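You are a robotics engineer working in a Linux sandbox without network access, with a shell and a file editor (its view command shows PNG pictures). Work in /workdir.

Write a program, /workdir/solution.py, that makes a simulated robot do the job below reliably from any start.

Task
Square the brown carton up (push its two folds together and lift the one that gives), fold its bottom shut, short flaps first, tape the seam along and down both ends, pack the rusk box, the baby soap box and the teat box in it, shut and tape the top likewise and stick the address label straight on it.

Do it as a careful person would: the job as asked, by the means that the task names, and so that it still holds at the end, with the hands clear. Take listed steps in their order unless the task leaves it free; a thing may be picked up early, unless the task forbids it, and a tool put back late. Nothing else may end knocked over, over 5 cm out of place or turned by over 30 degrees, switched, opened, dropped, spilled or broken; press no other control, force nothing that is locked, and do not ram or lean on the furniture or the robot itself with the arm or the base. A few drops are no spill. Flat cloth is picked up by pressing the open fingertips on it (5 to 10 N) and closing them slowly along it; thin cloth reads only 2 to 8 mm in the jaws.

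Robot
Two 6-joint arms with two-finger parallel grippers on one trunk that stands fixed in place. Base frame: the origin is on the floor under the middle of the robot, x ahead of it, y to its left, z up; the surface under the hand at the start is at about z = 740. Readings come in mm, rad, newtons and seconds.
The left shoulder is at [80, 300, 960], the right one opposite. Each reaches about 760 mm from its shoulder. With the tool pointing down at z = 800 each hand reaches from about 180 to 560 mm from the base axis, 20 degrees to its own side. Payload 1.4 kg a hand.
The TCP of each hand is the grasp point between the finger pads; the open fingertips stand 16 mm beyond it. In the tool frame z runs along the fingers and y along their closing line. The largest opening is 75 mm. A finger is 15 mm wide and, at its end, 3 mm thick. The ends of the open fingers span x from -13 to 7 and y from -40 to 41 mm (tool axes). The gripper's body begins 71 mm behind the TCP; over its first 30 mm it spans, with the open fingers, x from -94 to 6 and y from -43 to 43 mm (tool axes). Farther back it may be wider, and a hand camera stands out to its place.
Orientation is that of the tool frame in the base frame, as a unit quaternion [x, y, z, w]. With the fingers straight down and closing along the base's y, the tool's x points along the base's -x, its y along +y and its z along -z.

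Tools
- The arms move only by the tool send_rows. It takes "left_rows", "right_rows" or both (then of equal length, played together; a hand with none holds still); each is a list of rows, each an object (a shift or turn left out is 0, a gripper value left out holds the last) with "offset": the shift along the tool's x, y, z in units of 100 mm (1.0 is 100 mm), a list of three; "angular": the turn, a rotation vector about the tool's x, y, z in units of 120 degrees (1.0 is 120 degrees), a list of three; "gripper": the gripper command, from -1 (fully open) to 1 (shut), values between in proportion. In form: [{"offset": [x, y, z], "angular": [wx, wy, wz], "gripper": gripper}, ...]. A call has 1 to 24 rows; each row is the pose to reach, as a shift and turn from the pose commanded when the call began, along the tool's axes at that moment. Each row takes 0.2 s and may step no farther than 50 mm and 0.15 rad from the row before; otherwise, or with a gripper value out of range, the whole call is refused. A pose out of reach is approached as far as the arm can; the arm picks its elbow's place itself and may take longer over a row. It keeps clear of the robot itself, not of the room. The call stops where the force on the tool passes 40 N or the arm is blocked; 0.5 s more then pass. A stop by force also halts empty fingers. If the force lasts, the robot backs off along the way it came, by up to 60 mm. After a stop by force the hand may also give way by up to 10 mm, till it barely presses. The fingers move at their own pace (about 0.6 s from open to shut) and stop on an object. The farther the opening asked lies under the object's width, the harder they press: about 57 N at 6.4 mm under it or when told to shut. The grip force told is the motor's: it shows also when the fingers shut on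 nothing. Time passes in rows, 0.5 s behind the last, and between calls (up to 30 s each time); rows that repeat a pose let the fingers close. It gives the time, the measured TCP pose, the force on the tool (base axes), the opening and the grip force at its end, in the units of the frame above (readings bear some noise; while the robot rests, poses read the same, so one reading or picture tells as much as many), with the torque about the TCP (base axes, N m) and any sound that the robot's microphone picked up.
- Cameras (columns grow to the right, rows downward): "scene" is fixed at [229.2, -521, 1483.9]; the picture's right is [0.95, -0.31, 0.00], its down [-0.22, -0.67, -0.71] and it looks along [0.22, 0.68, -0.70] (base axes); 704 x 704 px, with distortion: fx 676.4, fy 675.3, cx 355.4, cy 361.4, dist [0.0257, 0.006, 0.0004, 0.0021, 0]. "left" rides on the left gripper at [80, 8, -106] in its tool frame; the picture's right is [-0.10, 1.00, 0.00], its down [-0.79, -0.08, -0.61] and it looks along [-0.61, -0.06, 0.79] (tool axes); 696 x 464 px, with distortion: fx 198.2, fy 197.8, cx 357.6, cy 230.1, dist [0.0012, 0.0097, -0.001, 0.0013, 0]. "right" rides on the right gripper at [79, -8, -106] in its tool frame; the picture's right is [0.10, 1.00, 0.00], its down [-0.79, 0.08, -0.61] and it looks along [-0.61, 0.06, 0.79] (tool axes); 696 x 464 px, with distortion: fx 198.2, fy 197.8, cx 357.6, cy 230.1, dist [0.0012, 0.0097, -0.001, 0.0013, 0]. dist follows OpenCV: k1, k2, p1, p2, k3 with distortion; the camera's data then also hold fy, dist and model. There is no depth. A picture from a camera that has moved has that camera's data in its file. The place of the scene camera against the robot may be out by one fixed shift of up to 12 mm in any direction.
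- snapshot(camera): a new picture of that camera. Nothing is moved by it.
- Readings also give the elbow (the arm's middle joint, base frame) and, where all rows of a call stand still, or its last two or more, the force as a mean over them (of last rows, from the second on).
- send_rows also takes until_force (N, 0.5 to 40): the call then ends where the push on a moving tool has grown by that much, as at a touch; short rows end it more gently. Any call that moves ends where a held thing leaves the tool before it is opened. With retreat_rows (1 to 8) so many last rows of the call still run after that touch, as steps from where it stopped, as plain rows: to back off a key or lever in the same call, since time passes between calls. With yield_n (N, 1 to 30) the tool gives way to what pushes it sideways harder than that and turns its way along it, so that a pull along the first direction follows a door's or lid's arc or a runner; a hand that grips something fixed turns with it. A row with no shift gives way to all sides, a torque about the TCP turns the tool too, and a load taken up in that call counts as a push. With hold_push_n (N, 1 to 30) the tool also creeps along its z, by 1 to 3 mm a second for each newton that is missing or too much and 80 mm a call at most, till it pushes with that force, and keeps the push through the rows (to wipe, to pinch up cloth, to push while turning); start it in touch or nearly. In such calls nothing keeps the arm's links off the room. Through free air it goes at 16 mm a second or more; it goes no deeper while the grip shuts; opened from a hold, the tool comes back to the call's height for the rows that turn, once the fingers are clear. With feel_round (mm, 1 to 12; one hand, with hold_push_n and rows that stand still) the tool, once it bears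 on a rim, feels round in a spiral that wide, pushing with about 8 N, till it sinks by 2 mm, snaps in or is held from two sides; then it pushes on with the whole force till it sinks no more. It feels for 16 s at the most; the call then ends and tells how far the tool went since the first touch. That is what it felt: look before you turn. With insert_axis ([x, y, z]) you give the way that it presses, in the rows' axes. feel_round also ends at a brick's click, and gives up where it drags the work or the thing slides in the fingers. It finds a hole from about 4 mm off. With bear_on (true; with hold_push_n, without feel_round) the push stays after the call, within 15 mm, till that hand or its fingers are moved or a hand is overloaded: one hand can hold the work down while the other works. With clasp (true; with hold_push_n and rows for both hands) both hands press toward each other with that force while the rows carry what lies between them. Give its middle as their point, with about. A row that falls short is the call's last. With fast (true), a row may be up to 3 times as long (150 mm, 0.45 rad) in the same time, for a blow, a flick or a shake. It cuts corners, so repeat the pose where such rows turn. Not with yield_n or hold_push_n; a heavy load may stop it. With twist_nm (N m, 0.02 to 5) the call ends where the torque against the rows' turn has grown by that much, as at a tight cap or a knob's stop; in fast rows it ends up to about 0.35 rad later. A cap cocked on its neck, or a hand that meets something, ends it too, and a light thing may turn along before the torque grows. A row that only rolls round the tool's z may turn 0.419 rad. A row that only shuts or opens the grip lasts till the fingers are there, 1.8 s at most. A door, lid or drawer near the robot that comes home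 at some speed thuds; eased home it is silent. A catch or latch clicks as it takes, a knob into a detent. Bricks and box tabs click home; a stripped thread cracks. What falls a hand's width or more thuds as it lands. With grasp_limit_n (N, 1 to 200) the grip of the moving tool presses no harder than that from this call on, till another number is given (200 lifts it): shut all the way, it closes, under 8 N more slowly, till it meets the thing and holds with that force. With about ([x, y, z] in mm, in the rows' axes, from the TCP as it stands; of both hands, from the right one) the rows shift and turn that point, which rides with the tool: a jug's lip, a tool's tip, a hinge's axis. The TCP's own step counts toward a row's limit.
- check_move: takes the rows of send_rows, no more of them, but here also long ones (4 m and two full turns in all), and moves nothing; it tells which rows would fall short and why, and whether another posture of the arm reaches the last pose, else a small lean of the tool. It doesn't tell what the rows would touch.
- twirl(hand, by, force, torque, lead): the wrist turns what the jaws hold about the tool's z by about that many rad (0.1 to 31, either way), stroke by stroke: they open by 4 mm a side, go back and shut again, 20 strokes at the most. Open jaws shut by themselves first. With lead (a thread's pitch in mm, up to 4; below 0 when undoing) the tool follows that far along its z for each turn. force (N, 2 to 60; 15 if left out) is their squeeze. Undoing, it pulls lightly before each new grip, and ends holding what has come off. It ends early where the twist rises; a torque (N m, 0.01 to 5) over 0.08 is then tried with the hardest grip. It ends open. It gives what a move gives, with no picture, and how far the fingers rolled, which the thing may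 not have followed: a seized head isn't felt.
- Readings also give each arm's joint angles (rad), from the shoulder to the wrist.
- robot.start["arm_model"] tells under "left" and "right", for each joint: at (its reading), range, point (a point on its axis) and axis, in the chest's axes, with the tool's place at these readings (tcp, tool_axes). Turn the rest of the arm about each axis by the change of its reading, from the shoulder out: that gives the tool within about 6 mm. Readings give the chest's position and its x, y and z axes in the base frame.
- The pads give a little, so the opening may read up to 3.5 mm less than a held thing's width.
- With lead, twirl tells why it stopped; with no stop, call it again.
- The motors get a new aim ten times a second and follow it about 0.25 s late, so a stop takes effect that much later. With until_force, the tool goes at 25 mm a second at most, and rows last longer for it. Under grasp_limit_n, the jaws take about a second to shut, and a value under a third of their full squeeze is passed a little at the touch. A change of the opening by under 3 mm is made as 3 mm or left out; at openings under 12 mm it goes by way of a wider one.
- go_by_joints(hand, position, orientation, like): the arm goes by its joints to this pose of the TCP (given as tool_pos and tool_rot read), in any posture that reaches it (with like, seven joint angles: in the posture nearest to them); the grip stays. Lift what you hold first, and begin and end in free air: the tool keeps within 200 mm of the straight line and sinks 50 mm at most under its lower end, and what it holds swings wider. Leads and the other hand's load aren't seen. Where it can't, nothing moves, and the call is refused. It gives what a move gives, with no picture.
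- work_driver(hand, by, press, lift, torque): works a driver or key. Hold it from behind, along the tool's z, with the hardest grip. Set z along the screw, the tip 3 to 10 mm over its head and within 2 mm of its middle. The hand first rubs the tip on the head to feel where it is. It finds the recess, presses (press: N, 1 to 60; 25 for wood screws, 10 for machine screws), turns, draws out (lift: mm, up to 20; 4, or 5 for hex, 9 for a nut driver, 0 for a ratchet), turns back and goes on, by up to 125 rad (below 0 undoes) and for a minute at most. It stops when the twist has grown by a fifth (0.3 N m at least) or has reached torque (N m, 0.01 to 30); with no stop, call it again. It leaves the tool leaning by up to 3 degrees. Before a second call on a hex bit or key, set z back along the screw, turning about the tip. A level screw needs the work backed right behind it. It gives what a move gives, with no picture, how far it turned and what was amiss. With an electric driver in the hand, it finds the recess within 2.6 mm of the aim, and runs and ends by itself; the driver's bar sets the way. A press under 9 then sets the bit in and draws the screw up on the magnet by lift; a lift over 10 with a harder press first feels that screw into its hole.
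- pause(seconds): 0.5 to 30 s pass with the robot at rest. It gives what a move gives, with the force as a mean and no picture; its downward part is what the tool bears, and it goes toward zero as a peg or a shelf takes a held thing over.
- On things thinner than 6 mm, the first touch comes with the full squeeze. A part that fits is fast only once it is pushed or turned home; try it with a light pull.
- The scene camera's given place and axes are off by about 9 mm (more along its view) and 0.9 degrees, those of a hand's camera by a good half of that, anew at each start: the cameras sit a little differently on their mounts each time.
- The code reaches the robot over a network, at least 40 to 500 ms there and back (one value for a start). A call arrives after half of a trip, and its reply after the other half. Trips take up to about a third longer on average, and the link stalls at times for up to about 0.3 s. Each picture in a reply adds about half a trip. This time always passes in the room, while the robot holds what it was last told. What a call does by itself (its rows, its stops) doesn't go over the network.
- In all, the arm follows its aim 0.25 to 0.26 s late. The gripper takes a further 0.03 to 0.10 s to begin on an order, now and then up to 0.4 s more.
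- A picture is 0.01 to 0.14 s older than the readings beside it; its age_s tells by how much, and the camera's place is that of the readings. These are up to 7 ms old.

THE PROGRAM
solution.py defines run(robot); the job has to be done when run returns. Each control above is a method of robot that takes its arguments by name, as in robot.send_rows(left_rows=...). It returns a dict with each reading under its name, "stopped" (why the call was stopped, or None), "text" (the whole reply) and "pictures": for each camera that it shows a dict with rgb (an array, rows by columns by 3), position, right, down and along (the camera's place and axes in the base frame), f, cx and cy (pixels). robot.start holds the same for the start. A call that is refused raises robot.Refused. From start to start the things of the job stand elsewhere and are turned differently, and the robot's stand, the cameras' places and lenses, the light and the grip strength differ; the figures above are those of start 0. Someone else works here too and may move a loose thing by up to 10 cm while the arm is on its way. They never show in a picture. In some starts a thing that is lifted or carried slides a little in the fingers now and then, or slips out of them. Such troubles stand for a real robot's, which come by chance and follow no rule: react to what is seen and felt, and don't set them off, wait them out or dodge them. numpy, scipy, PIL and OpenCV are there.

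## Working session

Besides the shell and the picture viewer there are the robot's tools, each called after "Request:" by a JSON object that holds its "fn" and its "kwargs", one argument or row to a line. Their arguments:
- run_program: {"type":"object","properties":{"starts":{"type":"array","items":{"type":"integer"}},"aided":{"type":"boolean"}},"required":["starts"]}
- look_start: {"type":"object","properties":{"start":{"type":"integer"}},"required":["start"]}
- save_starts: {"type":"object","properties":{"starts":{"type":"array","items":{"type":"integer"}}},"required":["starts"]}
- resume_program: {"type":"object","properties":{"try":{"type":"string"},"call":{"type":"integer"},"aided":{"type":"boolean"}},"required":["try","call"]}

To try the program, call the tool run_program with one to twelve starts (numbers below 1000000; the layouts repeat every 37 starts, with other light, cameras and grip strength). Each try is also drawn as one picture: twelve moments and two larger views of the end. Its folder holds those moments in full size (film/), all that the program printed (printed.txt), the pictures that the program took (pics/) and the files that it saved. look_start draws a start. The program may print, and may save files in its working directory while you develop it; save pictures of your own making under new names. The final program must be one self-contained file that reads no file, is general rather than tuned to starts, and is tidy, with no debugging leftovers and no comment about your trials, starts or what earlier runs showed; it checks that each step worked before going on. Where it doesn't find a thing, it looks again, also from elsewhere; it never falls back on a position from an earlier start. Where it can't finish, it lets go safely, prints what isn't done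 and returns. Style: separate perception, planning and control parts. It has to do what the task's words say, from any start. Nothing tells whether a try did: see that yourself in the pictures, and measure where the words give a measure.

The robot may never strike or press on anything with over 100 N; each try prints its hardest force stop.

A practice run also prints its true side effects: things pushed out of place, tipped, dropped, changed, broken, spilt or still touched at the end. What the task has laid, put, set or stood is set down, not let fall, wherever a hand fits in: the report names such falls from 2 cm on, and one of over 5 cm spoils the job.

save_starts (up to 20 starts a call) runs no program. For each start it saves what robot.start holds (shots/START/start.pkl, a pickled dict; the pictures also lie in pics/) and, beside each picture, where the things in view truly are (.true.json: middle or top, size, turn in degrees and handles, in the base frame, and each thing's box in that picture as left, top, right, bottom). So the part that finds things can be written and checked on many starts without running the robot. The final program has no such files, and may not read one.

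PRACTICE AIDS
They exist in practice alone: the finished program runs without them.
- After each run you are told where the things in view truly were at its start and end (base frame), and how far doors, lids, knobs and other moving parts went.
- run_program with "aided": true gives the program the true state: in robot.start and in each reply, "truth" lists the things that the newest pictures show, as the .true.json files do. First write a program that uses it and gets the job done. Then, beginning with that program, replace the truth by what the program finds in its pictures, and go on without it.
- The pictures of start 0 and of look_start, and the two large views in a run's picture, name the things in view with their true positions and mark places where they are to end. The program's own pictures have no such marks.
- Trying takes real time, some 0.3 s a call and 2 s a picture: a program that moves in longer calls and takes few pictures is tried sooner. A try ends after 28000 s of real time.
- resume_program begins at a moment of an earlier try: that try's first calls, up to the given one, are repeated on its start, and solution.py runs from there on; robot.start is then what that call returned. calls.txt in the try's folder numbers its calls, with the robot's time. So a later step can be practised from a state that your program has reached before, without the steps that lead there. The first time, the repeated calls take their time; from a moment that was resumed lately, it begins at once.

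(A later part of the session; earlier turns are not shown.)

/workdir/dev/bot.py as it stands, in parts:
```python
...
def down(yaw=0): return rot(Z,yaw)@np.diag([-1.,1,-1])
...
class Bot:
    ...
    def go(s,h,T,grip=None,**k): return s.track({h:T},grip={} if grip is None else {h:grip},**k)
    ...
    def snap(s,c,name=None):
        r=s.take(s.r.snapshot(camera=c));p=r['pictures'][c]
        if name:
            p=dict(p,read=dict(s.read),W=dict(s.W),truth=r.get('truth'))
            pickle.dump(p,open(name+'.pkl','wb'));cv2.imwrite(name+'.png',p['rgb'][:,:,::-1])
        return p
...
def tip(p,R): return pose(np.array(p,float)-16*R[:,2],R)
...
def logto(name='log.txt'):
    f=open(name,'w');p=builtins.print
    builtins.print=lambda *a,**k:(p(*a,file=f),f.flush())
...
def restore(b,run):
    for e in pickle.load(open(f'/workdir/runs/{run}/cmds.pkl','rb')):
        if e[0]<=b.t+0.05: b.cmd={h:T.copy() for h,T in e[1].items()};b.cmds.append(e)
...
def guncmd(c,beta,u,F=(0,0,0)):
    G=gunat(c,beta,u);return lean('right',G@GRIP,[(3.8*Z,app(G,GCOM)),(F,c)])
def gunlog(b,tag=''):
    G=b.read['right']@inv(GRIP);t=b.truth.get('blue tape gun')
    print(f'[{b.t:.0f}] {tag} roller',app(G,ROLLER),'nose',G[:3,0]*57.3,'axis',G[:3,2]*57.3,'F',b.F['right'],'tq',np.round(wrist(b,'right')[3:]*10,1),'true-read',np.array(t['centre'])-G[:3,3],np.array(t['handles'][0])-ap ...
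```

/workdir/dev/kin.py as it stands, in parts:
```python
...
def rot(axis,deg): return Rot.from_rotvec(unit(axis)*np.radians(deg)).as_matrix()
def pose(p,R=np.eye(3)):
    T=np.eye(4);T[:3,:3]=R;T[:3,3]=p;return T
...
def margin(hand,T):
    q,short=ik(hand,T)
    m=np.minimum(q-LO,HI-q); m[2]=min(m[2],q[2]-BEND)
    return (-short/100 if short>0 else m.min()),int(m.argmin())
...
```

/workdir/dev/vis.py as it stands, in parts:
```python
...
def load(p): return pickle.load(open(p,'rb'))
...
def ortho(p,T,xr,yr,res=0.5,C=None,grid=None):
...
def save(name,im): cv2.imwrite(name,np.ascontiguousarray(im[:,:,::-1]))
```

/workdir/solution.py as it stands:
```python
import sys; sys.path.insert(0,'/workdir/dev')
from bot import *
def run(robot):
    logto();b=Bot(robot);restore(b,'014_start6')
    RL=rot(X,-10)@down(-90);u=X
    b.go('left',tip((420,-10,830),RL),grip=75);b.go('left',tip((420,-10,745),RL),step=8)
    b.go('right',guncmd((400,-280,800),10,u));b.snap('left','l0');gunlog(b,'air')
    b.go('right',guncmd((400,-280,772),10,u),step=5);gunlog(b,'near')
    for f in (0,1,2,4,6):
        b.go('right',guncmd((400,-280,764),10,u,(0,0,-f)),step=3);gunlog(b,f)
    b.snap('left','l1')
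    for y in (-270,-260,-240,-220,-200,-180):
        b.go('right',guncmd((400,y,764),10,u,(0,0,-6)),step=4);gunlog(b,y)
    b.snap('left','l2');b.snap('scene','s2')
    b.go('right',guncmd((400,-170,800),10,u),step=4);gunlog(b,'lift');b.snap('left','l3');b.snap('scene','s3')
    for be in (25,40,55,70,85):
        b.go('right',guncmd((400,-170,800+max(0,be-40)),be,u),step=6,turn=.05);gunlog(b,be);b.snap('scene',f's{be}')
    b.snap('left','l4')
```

View /workdir/start0/pics/000_scene.png

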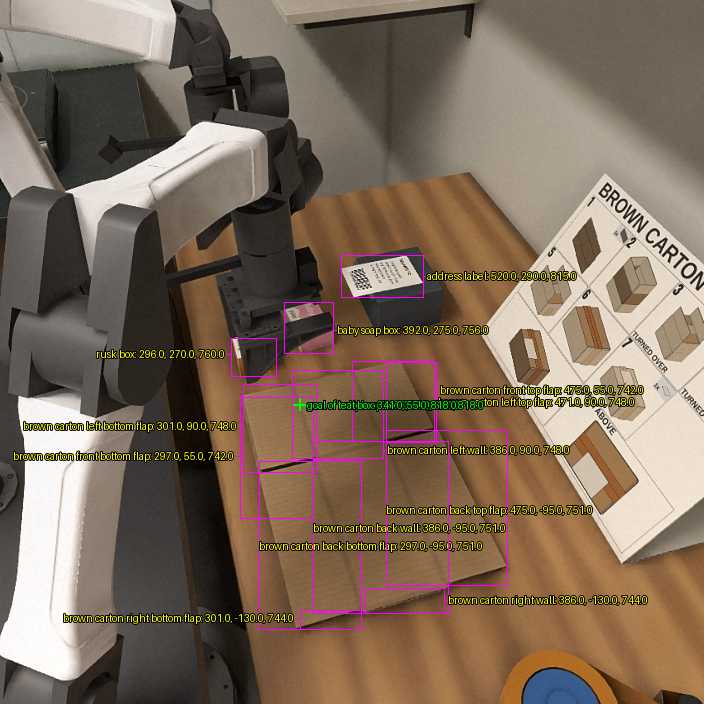

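```bash
cd /workdir; ls shots/6 shots/6/pics runs/014_start6; cat runs/014_start6/calls.txt; python3 -c "
import json
for t in json.load(open('shots/6/pics/000_scene.true.json')) if isinstance(json.load(open('shots/6/pics/000_scene.true.json')),list) else json.load(open('shots/6/pics/000_scene.true.json')).items(): print(t)"
```

```text
runs/014_start6:
a0.pkl
a0.png
a1.pkl
a1.png
a2.pkl
a2.png
a3.pkl
a3.png
a4.pkl
a4.png
a5.pkl
a5.png
a6.pkl
a6.png
calls.txt
cmds.pkl
data.pkl
film
film.png
log.txt
pics
printed.txt
s.pkl
s.png
solution.py

shots/6:
pics
start.pkl

shots/6/pics:
000_left.json
000_left.png
000_left.true.json
000_right.json
000_right.png
000_right.true.json
000_scene.json
000_scene.png
000_scene.true.json
1 3.6 s send_rows
2 4.0 s snapshot
3 5.9 s send_rows
4 8.0 s send_rows
5 8.4 s snapshot
6 10.1 s send_rows
7 12.2 s send_rows
8 12.6 s snapshot
9 17.8 s send_rows
10 20.2 s send_rows
11 21.5 s send_rows
12 23.0 s send_rows
13 23.4 s snapshot
14 29.3 s send_rows
15 30.8 s send_rows
16 31.2 s snapshot
17 34.2 s send_rows
18 35.5 s send_rows
19 35.9 s snapshot
20 39.0 s send_rows
21 40.5 s send_rows
22 45.9 s send_rows
23 46.3 s snapshot
24 46.9 s snapshot
('time_s', 0.0)
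('things', [{'name': 'brown carton', 'centre': [386.0, -45.0, 742.0], 'size': [220.0, 101.0, 4.0], 'yaw': -90.0, 'tilt': 0, 'foot_top_z': [740.0, 743.0]}, {'name': 'rusk box', 'centre': [286.0, 178.0, 760.0], 'size': [125.0, 55.0, 40.0], 'yaw': -86.0, 'tilt': 0, 'foot_top_z': [740.0, 780.0], 'box': [249, 333, 294, 391]}, {'name': 'brown carton inside', 'top': [341.0, -45.0, 818.0], 'size': [208.0, 138.0], 'yaw': -90.0}, {'name': 'baby soap box', 'centre': [391.0, 177.0, 756.0], 'size': [85.0, 55.0, 32.0], 'yaw': -88.0, 'tilt': 0, 'foot_top_z': [740.0, 772.0], 'box': [298, 327, 350, 363]}, {'name': 'teat box', 'centre': [388.0, 361.0, 760.0], 'size': [90.0, 48.0, 40.0], 'yaw': -171.0, 'tilt': 0, 'foot_top_z': [740.0, 780.0], 'box': [281, 247, 303, 278]}, {'name': 'address label', 'centre': [520.0, 190.0, 815.0], 'size': [76.0, 114.0, 0.0], 'yaw': -90.0, 'tilt': 0, 'foot_top_z': [814.0, 816.0], 'box': [369, 262, 436, 307]}, {'name': 'brown carton left bottom flap', 'centre': [301.0, -10.0, 748.0], 'handles': [[271.0, -34.0, 749.0]], 'moves': 'turns', 'axis': [0.0, -1.0, 0.03], 'pivot': [339.0, -10.0, 748.0], 'now': 0.0, 'shut_open': [90.0, 0.0], 'box': [272, 398, 357, 481]}, {'name': 'brown carton front bottom flap', 'centre': [297.0, -45.0, 742.0], 'handles': [[267.0, -9.0, 742.0]], 'moves': 'turns', 'axis': [0.0, 1.0, 0.0], 'pivot': [335.0, -45.0, 742.0], 'now': 0.0, 'shut_open': [90.0, 0.0], 'box': [270, 413, 355, 524]}, {'name': 'brown carton left wall', 'centre': [386.0, -10.0, 748.0], 'moves': 'turns', 'axis': [-1.0, 0.0, 0.0], 'pivot': [386.0, -85.0, 749.0], 'now': 2.0, 'shut_open': [90.0, 0.0], 'box': [318, 379, 418, 465]}, {'name': 'brown carton back bottom flap', 'centre': [297.0, -195.0, 751.0], 'handles': [[267.0, -230.0, 751.0]], 'moves': 'turns', 'axis': [0.0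, -1.0, 0.0], 'pivot': [335.0, -195.0, 751.0], 'now': 0.0, 'shut_open': [90.0, 0.0], 'box': [305, 467, 425, 614]}, {'name': 'brown carton back wall', 'centre': [386.0, -195.0, 751.0], 'moves': 'turns', 'axis': [-1.0, 0.0, 0.0], 'pivot': [386.0, -305.0, 749.0], 'now': 178.0, 'shut_open': [90.0, 0.0], 'box': [355, 444, 500, 595]}, {'name': 'brown carton left top flap', 'centre': [471.0, -10.0, 748.0], 'handles': [[501.0, -10.0, 748.0]], 'moves': 'turns', 'axis': [0.0, 1.0, -0.03], 'pivot': [433.0, -10.0, 748.0], 'now': 0.0, 'shut_open': [90.0, 0.0], 'box': [376, 367, 465, 444]}, {'name': 'brown carton right bottom flap', 'centre': [301.0, -230.0, 744.0], 'handles': [[271.0, -206.0, 744.0]], 'moves': 'turns', 'axis': [0.0, 1.0, -0.03], 'pivot': [339.0, -230.0, 744.0], 'now': -0.0, 'shut_open': [90.0, 0.0], 'box': [371, 593, 425, 615]}, {'name': 'brown carton front top flap', 'centre': [475.0, -45.0, 742.0], 'handles': [[505.0, -45.0, 742.0]], 'moves': 'turns', 'axis': [0.0, -1.0, 0.0], 'pivot': [437.0, -45.0, 742.0], 'now': 0.0, 'shut_open': [90.0, 0.0], 'box': [421, 369, 465, 446]}, {'name': 'brown carton right wall', 'centre': [386.0, -230.0, 744.0], 'moves': 'turns', 'axis': [-1.0, 0.0, 0.0], 'pivot': [386.0, -155.0, 743.0], 'now': 2.0, 'shut_open': [90.0, 0.0], 'box': [428, 569, 496, 595]}, {'name': 'label feeder', 'centre': [546.0, 190.0, 777.0], 'size': [120.0, 118.0, 75.0], 'yaw': -90.0, 'tilt': 0, 'foot_top_z': [740.0, 815.0], 'box': [365, 253, 457, 344]}])
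```

```bash
cd /workdir; cat dev/mont.py; cat runs/014_start6/solution.py; cat runs/014_start6/log.txt; cd runs/014_start6; python3 /workdir/dev/mont.py a3.png a5.png a6.png s.png -c 2
```

```text
import sys
from PIL import Image
def mont(paths,out='/workdir/m.png',cols=2,scale=1.0,crop=None):
    ims=[Image.open(p).convert('RGB') for p in paths]
    if crop: ims=[im.crop(crop) for im in ims]
    ims=[im.resize((int(im.width*scale),int(im.height*scale)),Image.LANCZOS) for im in ims]
    w=max(i.width for i in ims);h=max(i.height for i in ims)
    rows=(len(ims)+cols-1)//cols
    W=Image.new('RGB',(w*cols,h*rows))
    for i,im in enumerate(ims): W.paste(im,((i%cols)*w,(i//cols)*h))
    W.save(out)
if __name__=='__main__':
    import argparse
    a=argparse.ArgumentParser();a.add_argument('p',nargs='+');a.add_argument('-c',type=int,default=2);a.add_argument('-s',type=float,default=1);a.add_argument('-o',default='/workdir/m.png');a.add_argument('-k',default=None)
    a=a.parse_args();mont(a.p,a.o,a.c,a.s,tuple(map(int,a.k.split(','))) if a.k else None)
import sys; sys.path.insert(0,'/workdir/dev')
from bot import *
def gunpose(b):
    t=b.truth['blue tape gun'];return pose(t['centre'],rot(Z,t['yaw']))
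def gun(b,tag): 
    t=b.truth['blue tape gun'];print(tag,t['centre'],t['yaw'],t['tilt'],t['handles'],t['size'],t['foot_top_z'])
def up(T,d): return pose([0,0,d])@T
def run(robot):
    logto();b=Bot(robot)
    b.go('right',pose((380,-430,900),down(0)));b.snap('right','a0')
    G=gunpose(b);A=pose((-72,-17,-7),down(0))
    b.go('right',up(G@A,60),grip=50);b.go('right',G@A,step=10);b.snap('right','a1');b.grip('right',0);b.show('grip',['right']);gun(b,'')
    b.go('right',up(G@A,30),step=5);b.show('lift',['right']);gun(b,'');b.snap('right','a2')
    G2=pose((400,-430,769),rot(Z,-95))
    b.go('right',up(G2@A,30),step=15,turn=.08);gun(b,'');b.go('right',G2@A,step=4);b.show('down',['right']);gun(b,'')
    b.grip('right',50);b.shift('right',[0,0,90]);b.snap('right','a3');gun(b,'')
    G=gunpose(b);B=pose((-34,-17,-7),down(180))
    b.go('right',[pose(b.cmd['right'][:3,3],down(0)),up(G@B,90)]);b.snap('right','a4');b.go('right',G@B,step=10);b.grip('right',0);b.show('grip',['right']);gun(b,'');b.snap('right','a5')
    b.go('right',up(G@B,60),step=6);b.show('lift',['right']);gun(b,'');print(b.Tq['right'])
    b.go('right',up(G@B,150));
    T=pose((420,-330,1000),frame([1,0.2,0],[0,0,-1]))
    b.go('right',[pose((400,-330,950),rot(Y,-45)@down(60)),T],turn=.1);b.show('upright',['right']);b.snap('scene','s');gun(b,'');b.snap('right','a6')
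[10.1] grip | R [ 340.1 -461.6  763.5] err [-0.5 -1.2  1.5] 0.3d F [-0.3  0.4  2.5] w 21.8
 [415.0, -448.0, 769.0] -7.0 0 [[320.0, -453.0, 769.0]] [307.0, 125.0, 58.0] [740.0, 798.0]
[12.2] lift | R [ 336.6 -460.8  789.6] err [-4.  -0.4 -2.4] 1.0d F [-0.8  1.4 -5.8] w 21.8
 [411.0, -447.0, 792.0] -7.0 2 [[316.0, -452.0, 795.0]] [307.0, 125.0, 58.0] [759.0, 825.0]
 [395.0, -425.0, 794.0] -96.0 3 [[388.0, -331.0, 794.0]] [307.0, 125.0, 58.0] [760.0, 829.0]
[20.2] down | R [ 386.3 -354.2  765. ] err [-3.   2.6  3. ] 0.9d F [-7.3  0.6  7.8] w 21.8
 [396.0, -425.0, 771.0] -96.0 3 [[389.0, -330.0, 770.0]] [307.0, 125.0, 58.0] [736.0, 805.0]
 [394.0, -425.0, 769.0] -96.0 0 [[387.0, -330.0, 769.0]] [307.0, 125.0, 58.0] [740.0, 798.0]
[35.5] grip | R [ 380.9 -389.8  762.1] err [ 0.3 -0.4  0.1] 0.1d F [-1.2  0.7  3.9] w 22.0
 [394.0, -425.0, 769.0] -96.0 0 [[387.0, -330.0, 769.0]] [307.0, 125.0, 58.0] [740.0, 798.0]
[39.0] lift | R [ 379.2 -385.3  818.7] err [-1.4  4.1 -3.3] 1.5d F [ 0.8  0.3 -6.4] w 22.0
 [391.0, -421.0, 822.0] -97.0 3 [[385.0, -326.0, 826.0]] [307.0, 125.0, 58.0] [786.0, 858.0]
[ 0.2 -0.  -0. ]
[45.9] upright | R [ 415.3 -328.1  982.5] err [ -4.7   1.9 -17.5] 4.6d F [0.8 1.2 0.5] w 22.0
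 [412.0, -343.0, 935.0] 144.0 85 [[419.0, -332.0, 1030.0]] [307.0, 125.0, 58.0] [775.0, 1096.0]
```

View /workdir/m.png

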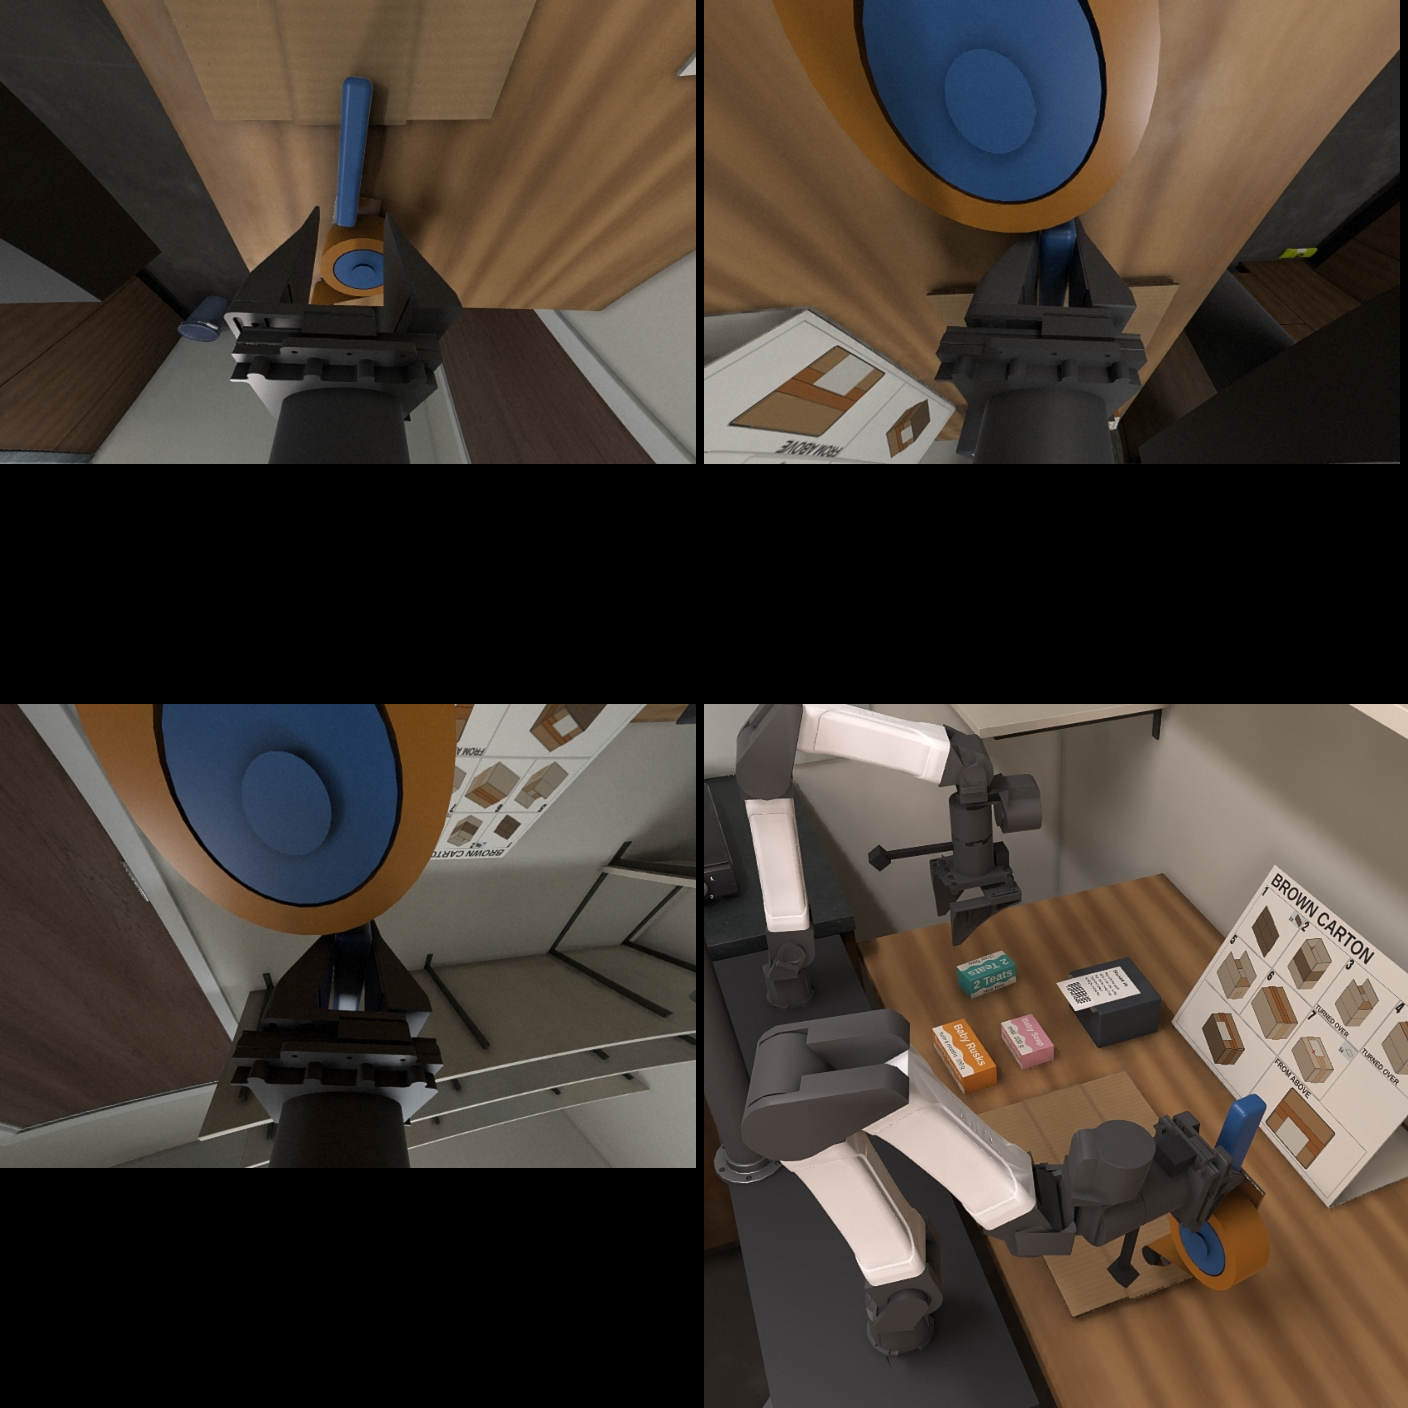

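```bash
cd /workdir; ls runs/013_start6; cat runs/013_start6/solution.py | head -30; cd runs/013_start6; python3 /workdir/dev/mont.py $(ls *.png | grep -v film | head -6) -c 2
```

```text
calls.txt
cmds.pkl
data.pkl
film
film.png
log.txt
pics
printed.txt
r0.pkl
r0.png
r1.pkl
r1.png
solution.py
import sys; sys.path.insert(0,'/workdir/dev')
from bot import *
def run(robot):
    logto();b=Bot(robot)
    RR=rot(X,30)@down(0);x=368;yh=-146
    b.cmd['right']=tip((x,yh-135*np.cos(np.radians(80)),743+135*np.sin(np.radians(80))),RR)
    b.cmd['left']=tip((365,66-40/3,743),rot(X,-20)@down(0))
    b.snap('left');b.snap('right')
    b.go('left',[tip((365,76,750),rot(X,-20)@down(0)),tip((365,90,800),rot(X,-20)@down(0)),tip((300,200,900),down(0))],step=10);brief(b,'left away')
    for a in (90,100,110,120,130):
        A=np.radians(a);r=141
        b.go('right',tip((x,yh+8-r*np.cos(A),743+r*np.sin(A)),RR),step=4);brief(b,a,['right'])
    b.snap('right','r0')
    for a,r in ((115,146),(100,150),(90,160),(80,180)):
        A=np.radians(a)
        b.go('right',tip((x,yh-r*np.cos(A),743+r*np.sin(A)),RR),step=4);brief(b,a,['right'])
    b.shift('right',[0,-40,30]);b.snap('right','r1')
    for i in range(3): b.pause(10);brief(b,'wait',['right'])
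```

View /workdir/m.png

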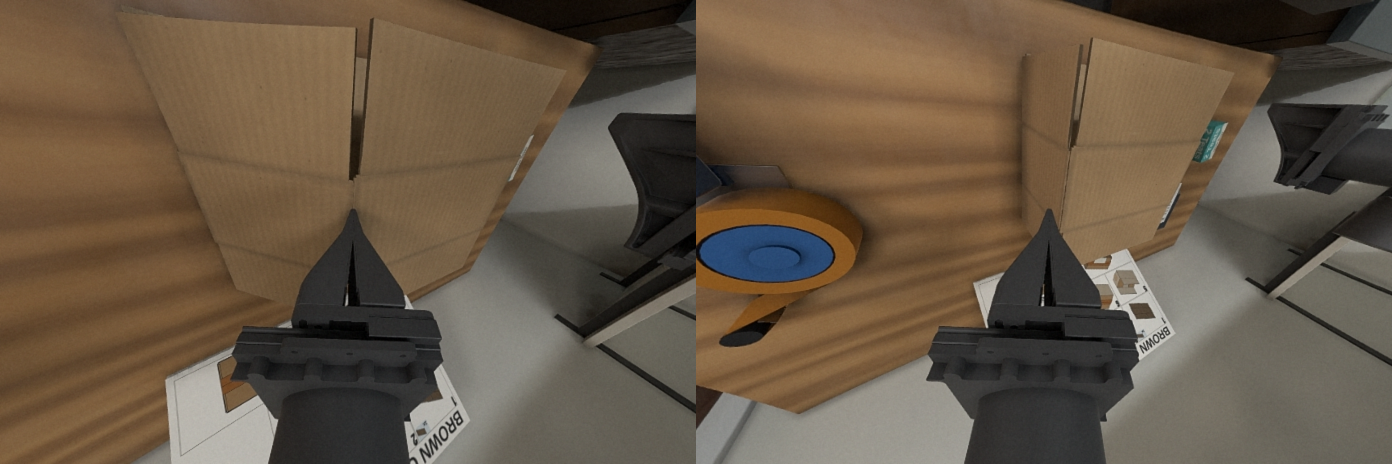

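```bash
cd /workdir; ls runs/00[4-9]_start6 | head -80; cat > /tmp/o.py <<'E'
import sys; sys.path.insert(0,'/workdir/dev')
from vis import *
p=load('runs/014_start6/a0.pkl')
G=pose((414,-451,769),rot(Z,-6))
for t in p['truth']:
    if 'gun' in t['name']: print(t)
im=ortho(p,G@pose((0,0,25)),(-180,200),(-110,110),0.35,grid=20)
save('m.png',im)
E
python3 /tmp/o.py
```

```text
runs/004_start6:
calls.txt
film
film.png
pics
printed.txt
solution.py

runs/005_start6:
calls.txt
film
film.png
g3.pkl
g3.png
g4.pkl
g4.png
g5.pkl
g5.png
h0.pkl
h0.png
h1.pkl
h1.png
h2.pkl
h2.png
h3.pkl
h3.png
l_open.pkl
l_open.png
pics
printed.txt
r_half.pkl
r_half.png
r_open.pkl
r_open.png
r_shut.pkl
r_shut.png
solution.py

runs/006_start6:
calls.txt
film
film.png
l0.pkl
l0.png
pics
printed.txt
r0.pkl
r0.png
s0.pkl
s0.png
solution.py

runs/007_start6:
calls.txt
film
film.png
l0.pkl
l0.png
l1.pkl
l1.png
pics
printed.txt
r0.pkl
r0.png
r1.pkl
r1.png
solution.py

runs/008_start6:
calls.txt
film
film.png
log.txt
pics
printed.txt
s005.pkl
s005.png
s010.pkl
s010.png
s020.pkl
{'name': 'blue tape gun', 'centre': [414.0, -451.0, 769.0], 'size': [307.0, 125.0, 58.0], 'yaw': -6.0, 'tilt': 0, 'foot_top_z': [740.0, 798.0], 'handles': [[319.0, -458.0, 769.0]]}
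```

View /workdir/m.png

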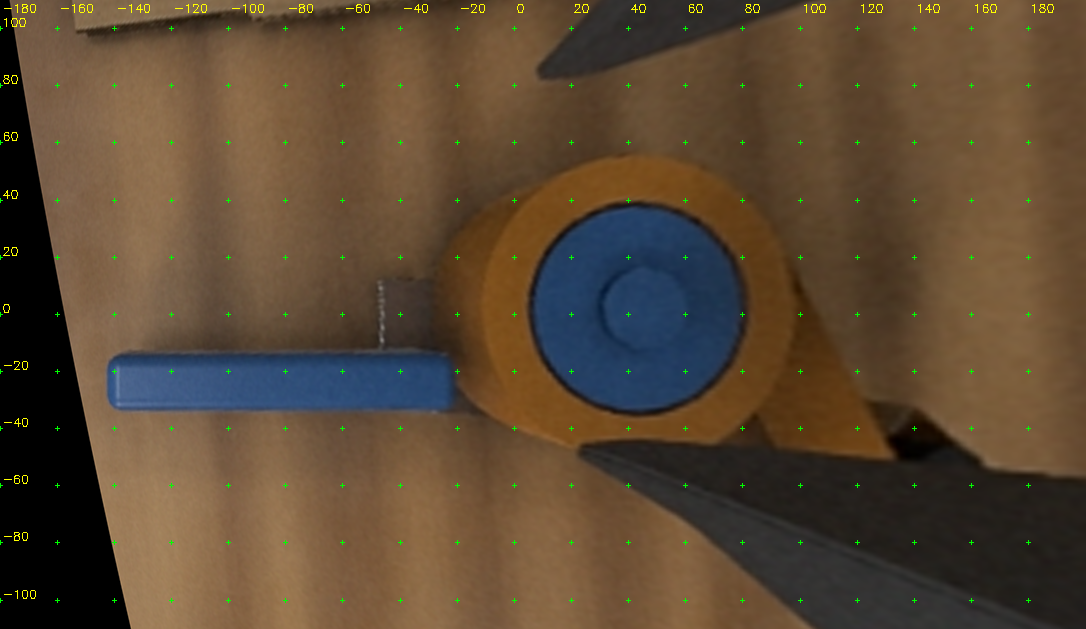

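```bash
cd /workdir/runs/005_start6; python3 /workdir/dev/mont.py g3.png g4.png g5.png h0.png h1.png h2.png -c 2
```

```text
(no output)
```

View /workdir/m.png

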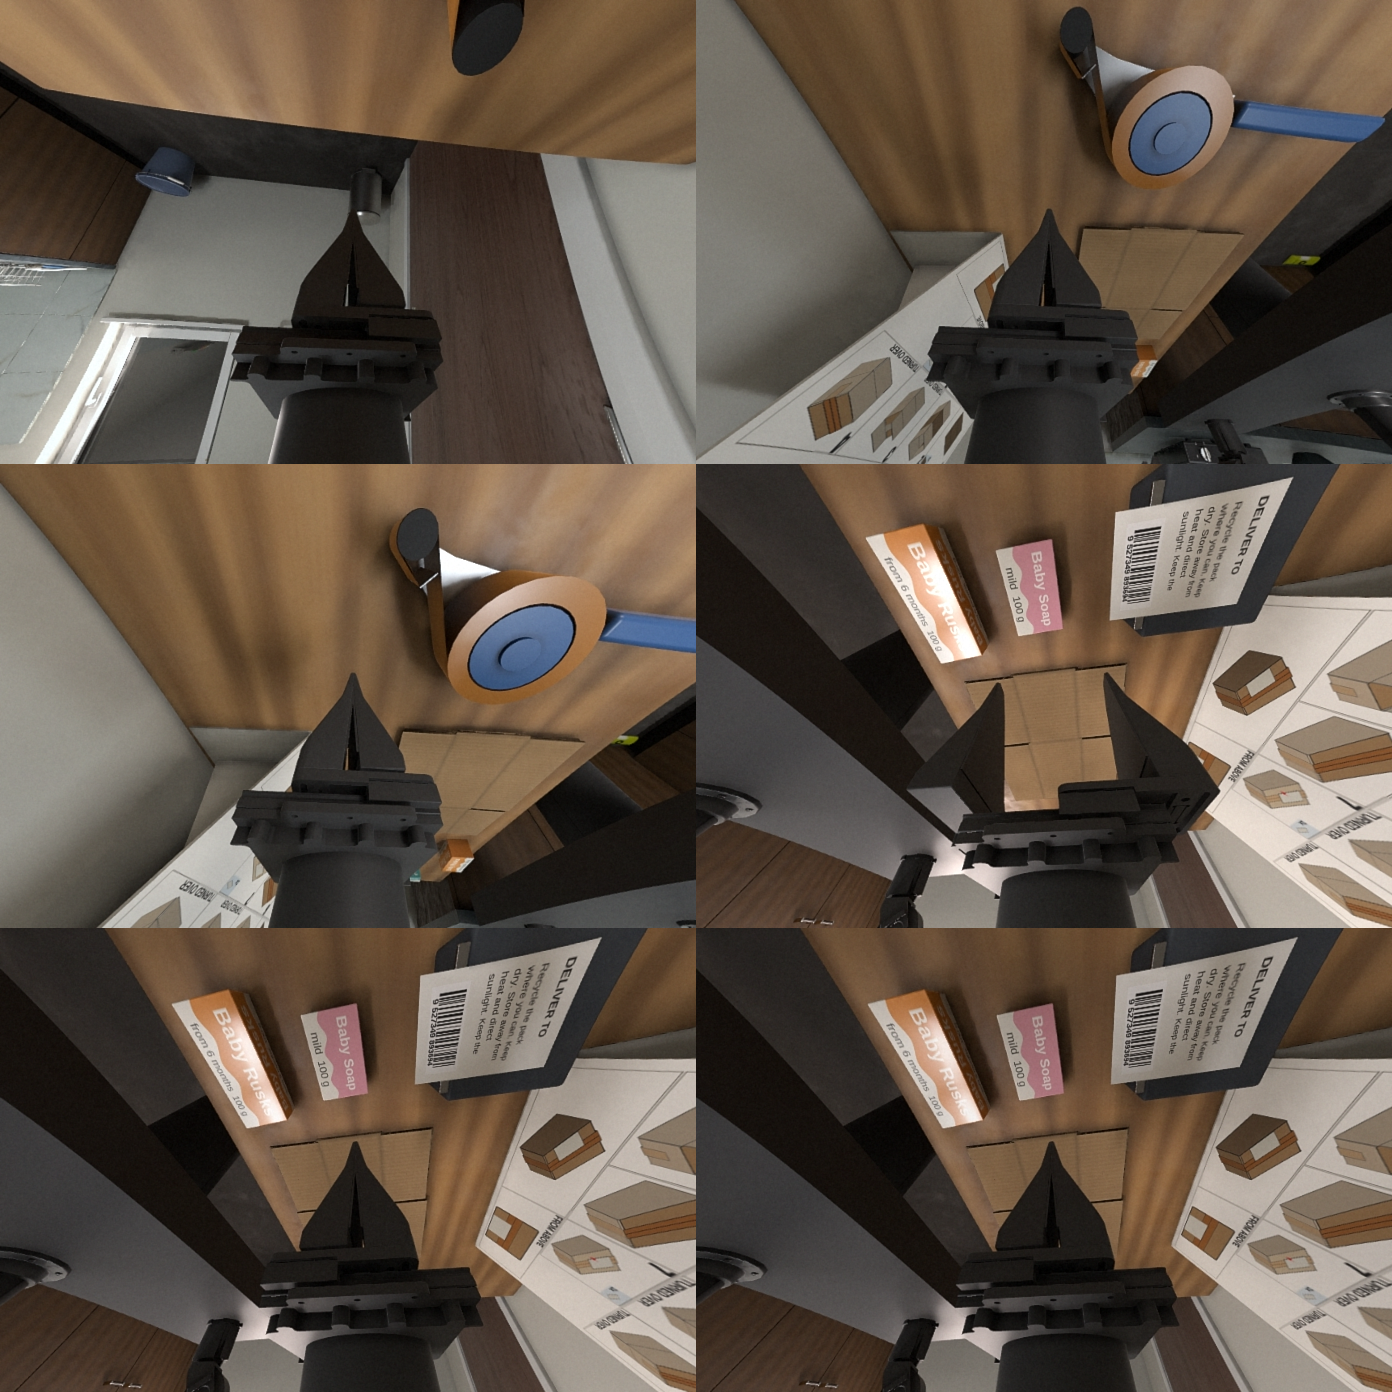

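```bash
cd /workdir/runs/005_start6; python3 /workdir/dev/mont.py g4.png g5.png -c 2 -k 340,0,520,200 -s 4
```

```text
(no output)
```

View /workdir/m.png

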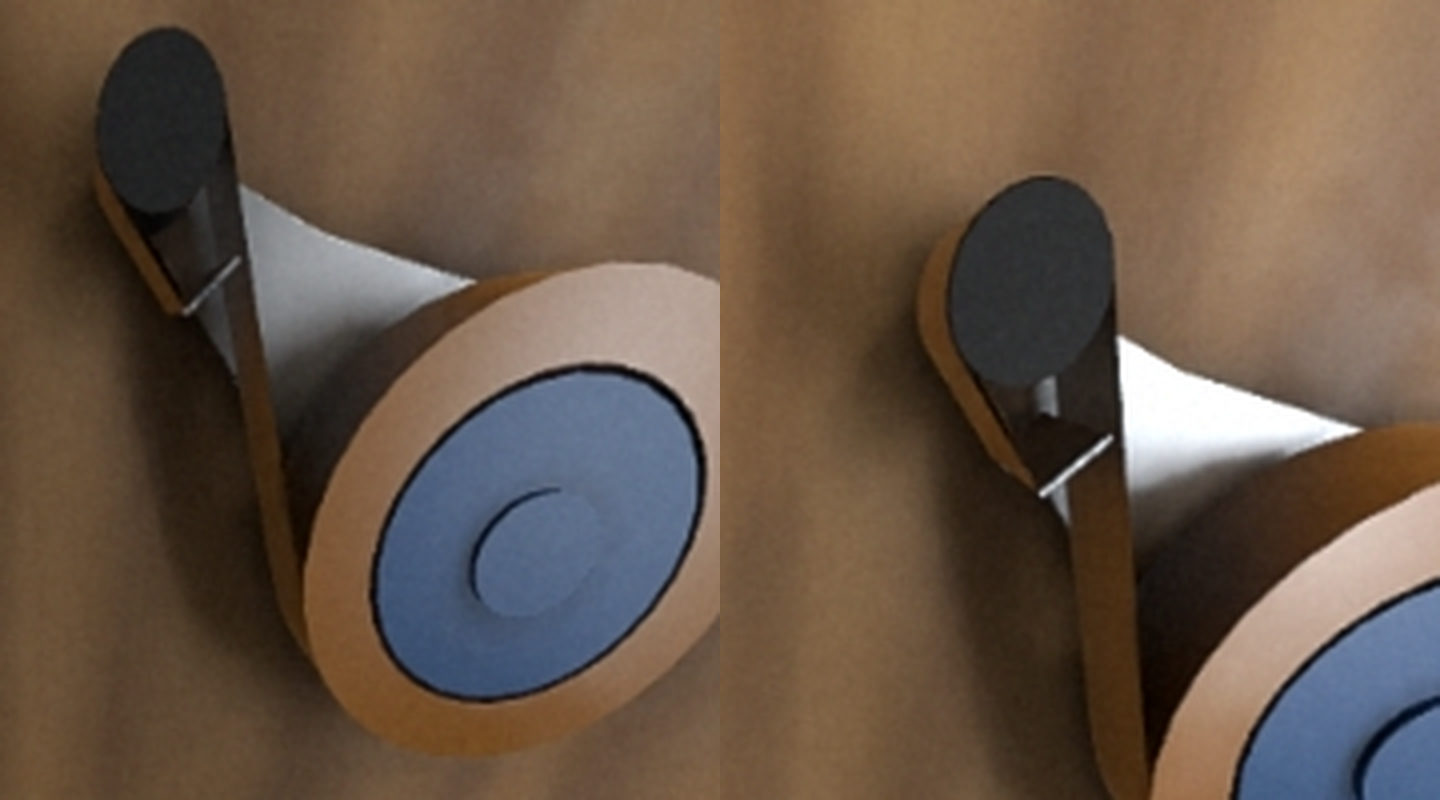

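```bash
cd /workdir; cat > /tmp/o.py <<'E'
import sys; sys.path.insert(0,'/workdir/dev')
from bot import *
for x in (400,440,480):
  for ud in (0,20,40):
    u=rot(Z,ud)@X
    print(x,ud,[ '%.2f/%d'%margin('right',guncmd((x,y,764),be,u,(0,0,-6))) for y in (-280,-180,-100) for be in (0,40,80)])
E
python3 /tmp/o.py
```

```text
400 0 ['0.02/2', '-0.41/3', '-0.63/3', '0.09/3', '-0.64/3', '-0.91/3', '0.15/3', '-0.63/3', '-1.02/3']
400 20 ['0.07/3', '-0.12/3', '-0.27/3', '0.08/3', '-0.28/3', '-0.49/3', '0.12/3', '-0.32/3', '-0.60/3']
400 40 ['0.13/3', '0.10/3', '0.03/3', '0.11/3', '-0.02/3', '-0.15/3', '0.14/3', '-0.06/3', '-0.23/3']
440 0 ['0.10/3', '-0.26/3', '-0.50/3', '0.13/3', '-0.41/3', '-0.73/3', '0.20/3', '-0.39/3', '-0.81/3']
440 20 ['0.13/3', '-0.01/3', '-0.15/3', '0.13/3', '-0.13/3', '-0.34/3', '0.18/3', '-0.16/3', '-0.43/3']
440 40 ['0.20/3', '0.21/3', '0.16/3', '0.17/3', '0.10/3', '-0.01/3', '0.20/3', '0.07/3', '-0.08/3']
480 0 ['0.16/3', '-0.13/3', '-0.37/3', '0.19/3', '-0.23/3', '-0.56/3', '0.26/3', '-0.22/3', '-0.62/3']
480 20 ['0.20/3', '0.10/3', '-0.02/3', '0.20/3', '-0.01/3', '-0.20/3', '0.24/3', '-0.03/3', '-0.27/3']
480 40 ['0.27/3', '0.32/3', '0.32/3', '0.25/3', '0.22/3', '0.14/3', '0.27/3', '0.19/3', '0.08/3']
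```

```bash
cd /workdir; cat > solution.py <<'E'
import sys; sys.path.insert(0,'/workdir/dev')
from bot import *
u=rot(Z,55)@X;t=np.cross(Z,u);c0=np.array([490,-275,0.])
def at(s,z): return c0+s*t+z*Z
RL=rot(X,-10)@down(-90)
def run(robot):
    logto();b=Bot(robot);restore(b,'014_start6')
    b.go('left',tip((400,-50,830),RL),grip=75);b.go('left',tip((400,-50,745),RL),step=8)
    b.go('right',guncmd(at(0,805),10,u));b.snap('left','l0');gunlog(b,'air')
    b.go('right',guncmd(at(0,785),10,u),step=5);gunlog(b,'near')
    for z in (780,775,770):
        b.go('right',guncmd(at(0,z),10,u),step=3);gunlog(b,z)
    for f in (2,4,6):
        b.go('right',guncmd(at(0,770),10,u,(0,0,-f)),step=3);gunlog(b,f)
    b.snap('left','l1')
    for s in (10,20,40,60,80,100):
        b.go('right',guncmd(at(s,770),10,u,(0,0,-6)),step=4);gunlog(b,s)
    b.snap('left','l2');b.snap('scene','s2')
    b.go('right',guncmd(at(110,805),10,u),step=4);gunlog(b,'lift');b.snap('left','l3');b.snap('scene','s3')
    for be in (25,40,55,70,85):
        b.go('right',guncmd(at(110,805+max(0,be-40)),be,u),step=6,turn=.05);gunlog(b,be);b.snap('scene',f's{be}')
    b.snap('left','l4')
if __name__=='__main__':
    for s,z,be in ((0,805,10),(0,770,10),(100,770,10),(110,805,40),(110,850,85)): print(margin('right',guncmd(at(s,z),be,u,(0,0,-6))),guncmd(at(s,z),be,u)[:3,3])
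    print(margin('left',tip((400,-50,745),RL)))
E
python3 solution.py
```

```text
(np.float64(0.22489206489559313), 4) [ 544.9 -304.3  979.1]
(np.float64(0.22489206489559357), 4) [ 545.1 -304.4  943.9]
(np.float64(0.22407729615217264), 3) [ 463.4 -246.9  943.7]
(np.float64(0.23363568101573376), 4) [ 515.6 -284.   924.3]
(np.float64(0.18723063670479778), 3) [ 549.7 -308.   839.4]
(np.float64(0.6768405955790944), 3)
```

Request:
{"fn": "resume_program", "kwargs": {
  "try": "runs/014_start6",
  "call": 23,
  "aided": true
}}

```text
start 6: the program ran to its end; ended at 98 s after 34 calls; force stops 0; side effects: carton left is still touched; tape gun is still touched; picture: runs/016_start6/film.png
truly, at the start (base frame, mm): brown carton middle [386.0, -45.0, 742.0], turned -90.0 degrees; rusk box middle [286.0, 178.0, 760.0], turned -86.0 degrees; brown carton inside top [341.0, -45.0, 818.0], turned -90.0 degrees; baby soap box middle [391.0, 177.0, 756.0], turned -88.0 degrees; teat box middle [388.0, 361.0, 760.0], turned -171.0 degrees; address label middle [520.0, 190.0, 815.0], turned -90.0 degrees; brown carton left bottom flap middle [301.0, -10.0, 748.0], turned to 0.0 degrees (shut 90.0, open 0.0); brown carton front bottom flap middle [297.0, -45.0, 742.0], turned to 0.0 degrees (shut 90.0, open 0.0); brown carton left wall middle [386.0, -10.0, 748.0], turned to 2.0 degrees (shut 90.0, open 0.0); brown carton back bottom flap middle [297.0, -195.0, 751.0], turned to 0.0 degrees (shut 90.0, open 0.0); brown carton back wall middle [386.0, -195.0, 751.0], turned to 178.0 degrees (shut 90.0, open 0.0); brown carton left top flap middle [471.0, -10.0, 748.0], turned to 0.0 degrees (shut 90.0, open 0.0); brown carton right bottom flap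 middle [301.0, -230.0, 744.0], turned to -0.0 degrees (shut 90.0, open 0.0); brown carton front top flap middle [475.0, -45.0, 742.0], turned to 0.0 degrees (shut 90.0, open 0.0); brown carton right wall middle [386.0, -230.0, 744.0], turned to 2.0 degrees (shut 90.0, open 0.0); label feeder middle [546.0, 190.0, 777.0], turned -90.0 degrees
truly, at the end (base frame, mm): brown carton middle [386.0, -45.0, 742.0], turned -90.0 degrees; rusk box middle [286.0, 178.0, 760.0], turned -86.0 degrees; brown carton inside top [341.0, -45.0, 818.0], turned -90.0 degrees; baby soap box middle [391.0, 177.0, 756.0], turned -88.0 degrees; teat box middle [388.0, 361.0, 760.0], turned -171.0 degrees; address label middle [520.0, 190.0, 815.0], turned -90.0 degrees; brown carton left wall middle [386.0, -10.0, 748.0], turned to 2.0 degrees (shut 90.0, open 0.0); blue tape gun middle [527.0, -288.0, 816.0], turned 143.0 degrees; brown carton front top flap middle [475.0, -45.0, 742.0], turned to 0.0 degrees (shut 90.0, open 0.0); brown carton left top flap middle [471.0, -10.0, 748.0], turned to 0.0 degrees (shut 90.0, open 0.0); brown carton front bottom flap middle [297.0, -45.0, 742.0], turned to 0.0 degrees (shut 90.0, open 0.0); brown carton left bottom flap middle [301.0, -10.0, 748.0], turned to 0.0 degrees (shut 90.0, open 0.0); brown carton right top flap middle [471.0, -230.0, 744.0], turned to -0.1 degrees (shut 90.0, open 0.0); brown carton back wall middle [386.0, -195.0, 751.0], turned to 178.0 degrees (shut 90.0, open 0.0); brown carton back top flap middle [475.0, -195.0, 751.0], turned to 0.5 degrees (shut 90.0, open 0.0); brown carton back bottom flap middle [297.0, -195.0, 751.0], turned to 0.0 degrees (shut 90.0, open 0.0)
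truly, parts that move: brown carton left bottom flap turns from 90 (shut) to 0 (open) degrees: 0 at the start, 0 to 0 on the way, 0 at the end; brown carton front bottom flap turns from 90 (shut) to 0 (open) degrees: 0 at the start, 0 to 0 on the way, 0 at the end; brown carton left wall turns from 90 (shut) to 0 (open) degrees: 2 at the start, 2 to 2 on the way, 2 at the end; brown carton back bottom flap turns from 90 (shut) to 0 (open) degrees: 0 at the start, 0 to 0 on the way, 0 at the end; brown carton back wall turns from 90 (shut) to 0 (open) degrees: 178 at the start, 178 to 178 on the way, 178 at the end; brown carton left top flap turns from 90 (shut) to 0 (open) degrees: 0 at the start, 0 to 0 on the way, 0 at the end; brown carton right bottom flap turns from 90 (shut) to 0 (open) degrees: -0 at the start, -0 to -0 on the way, -0 at the end; brown carton front top flap turns from 90 (shut) to 0 (open) degrees: 0 at the start, 0 to 0 on the way, 0 at the end
```

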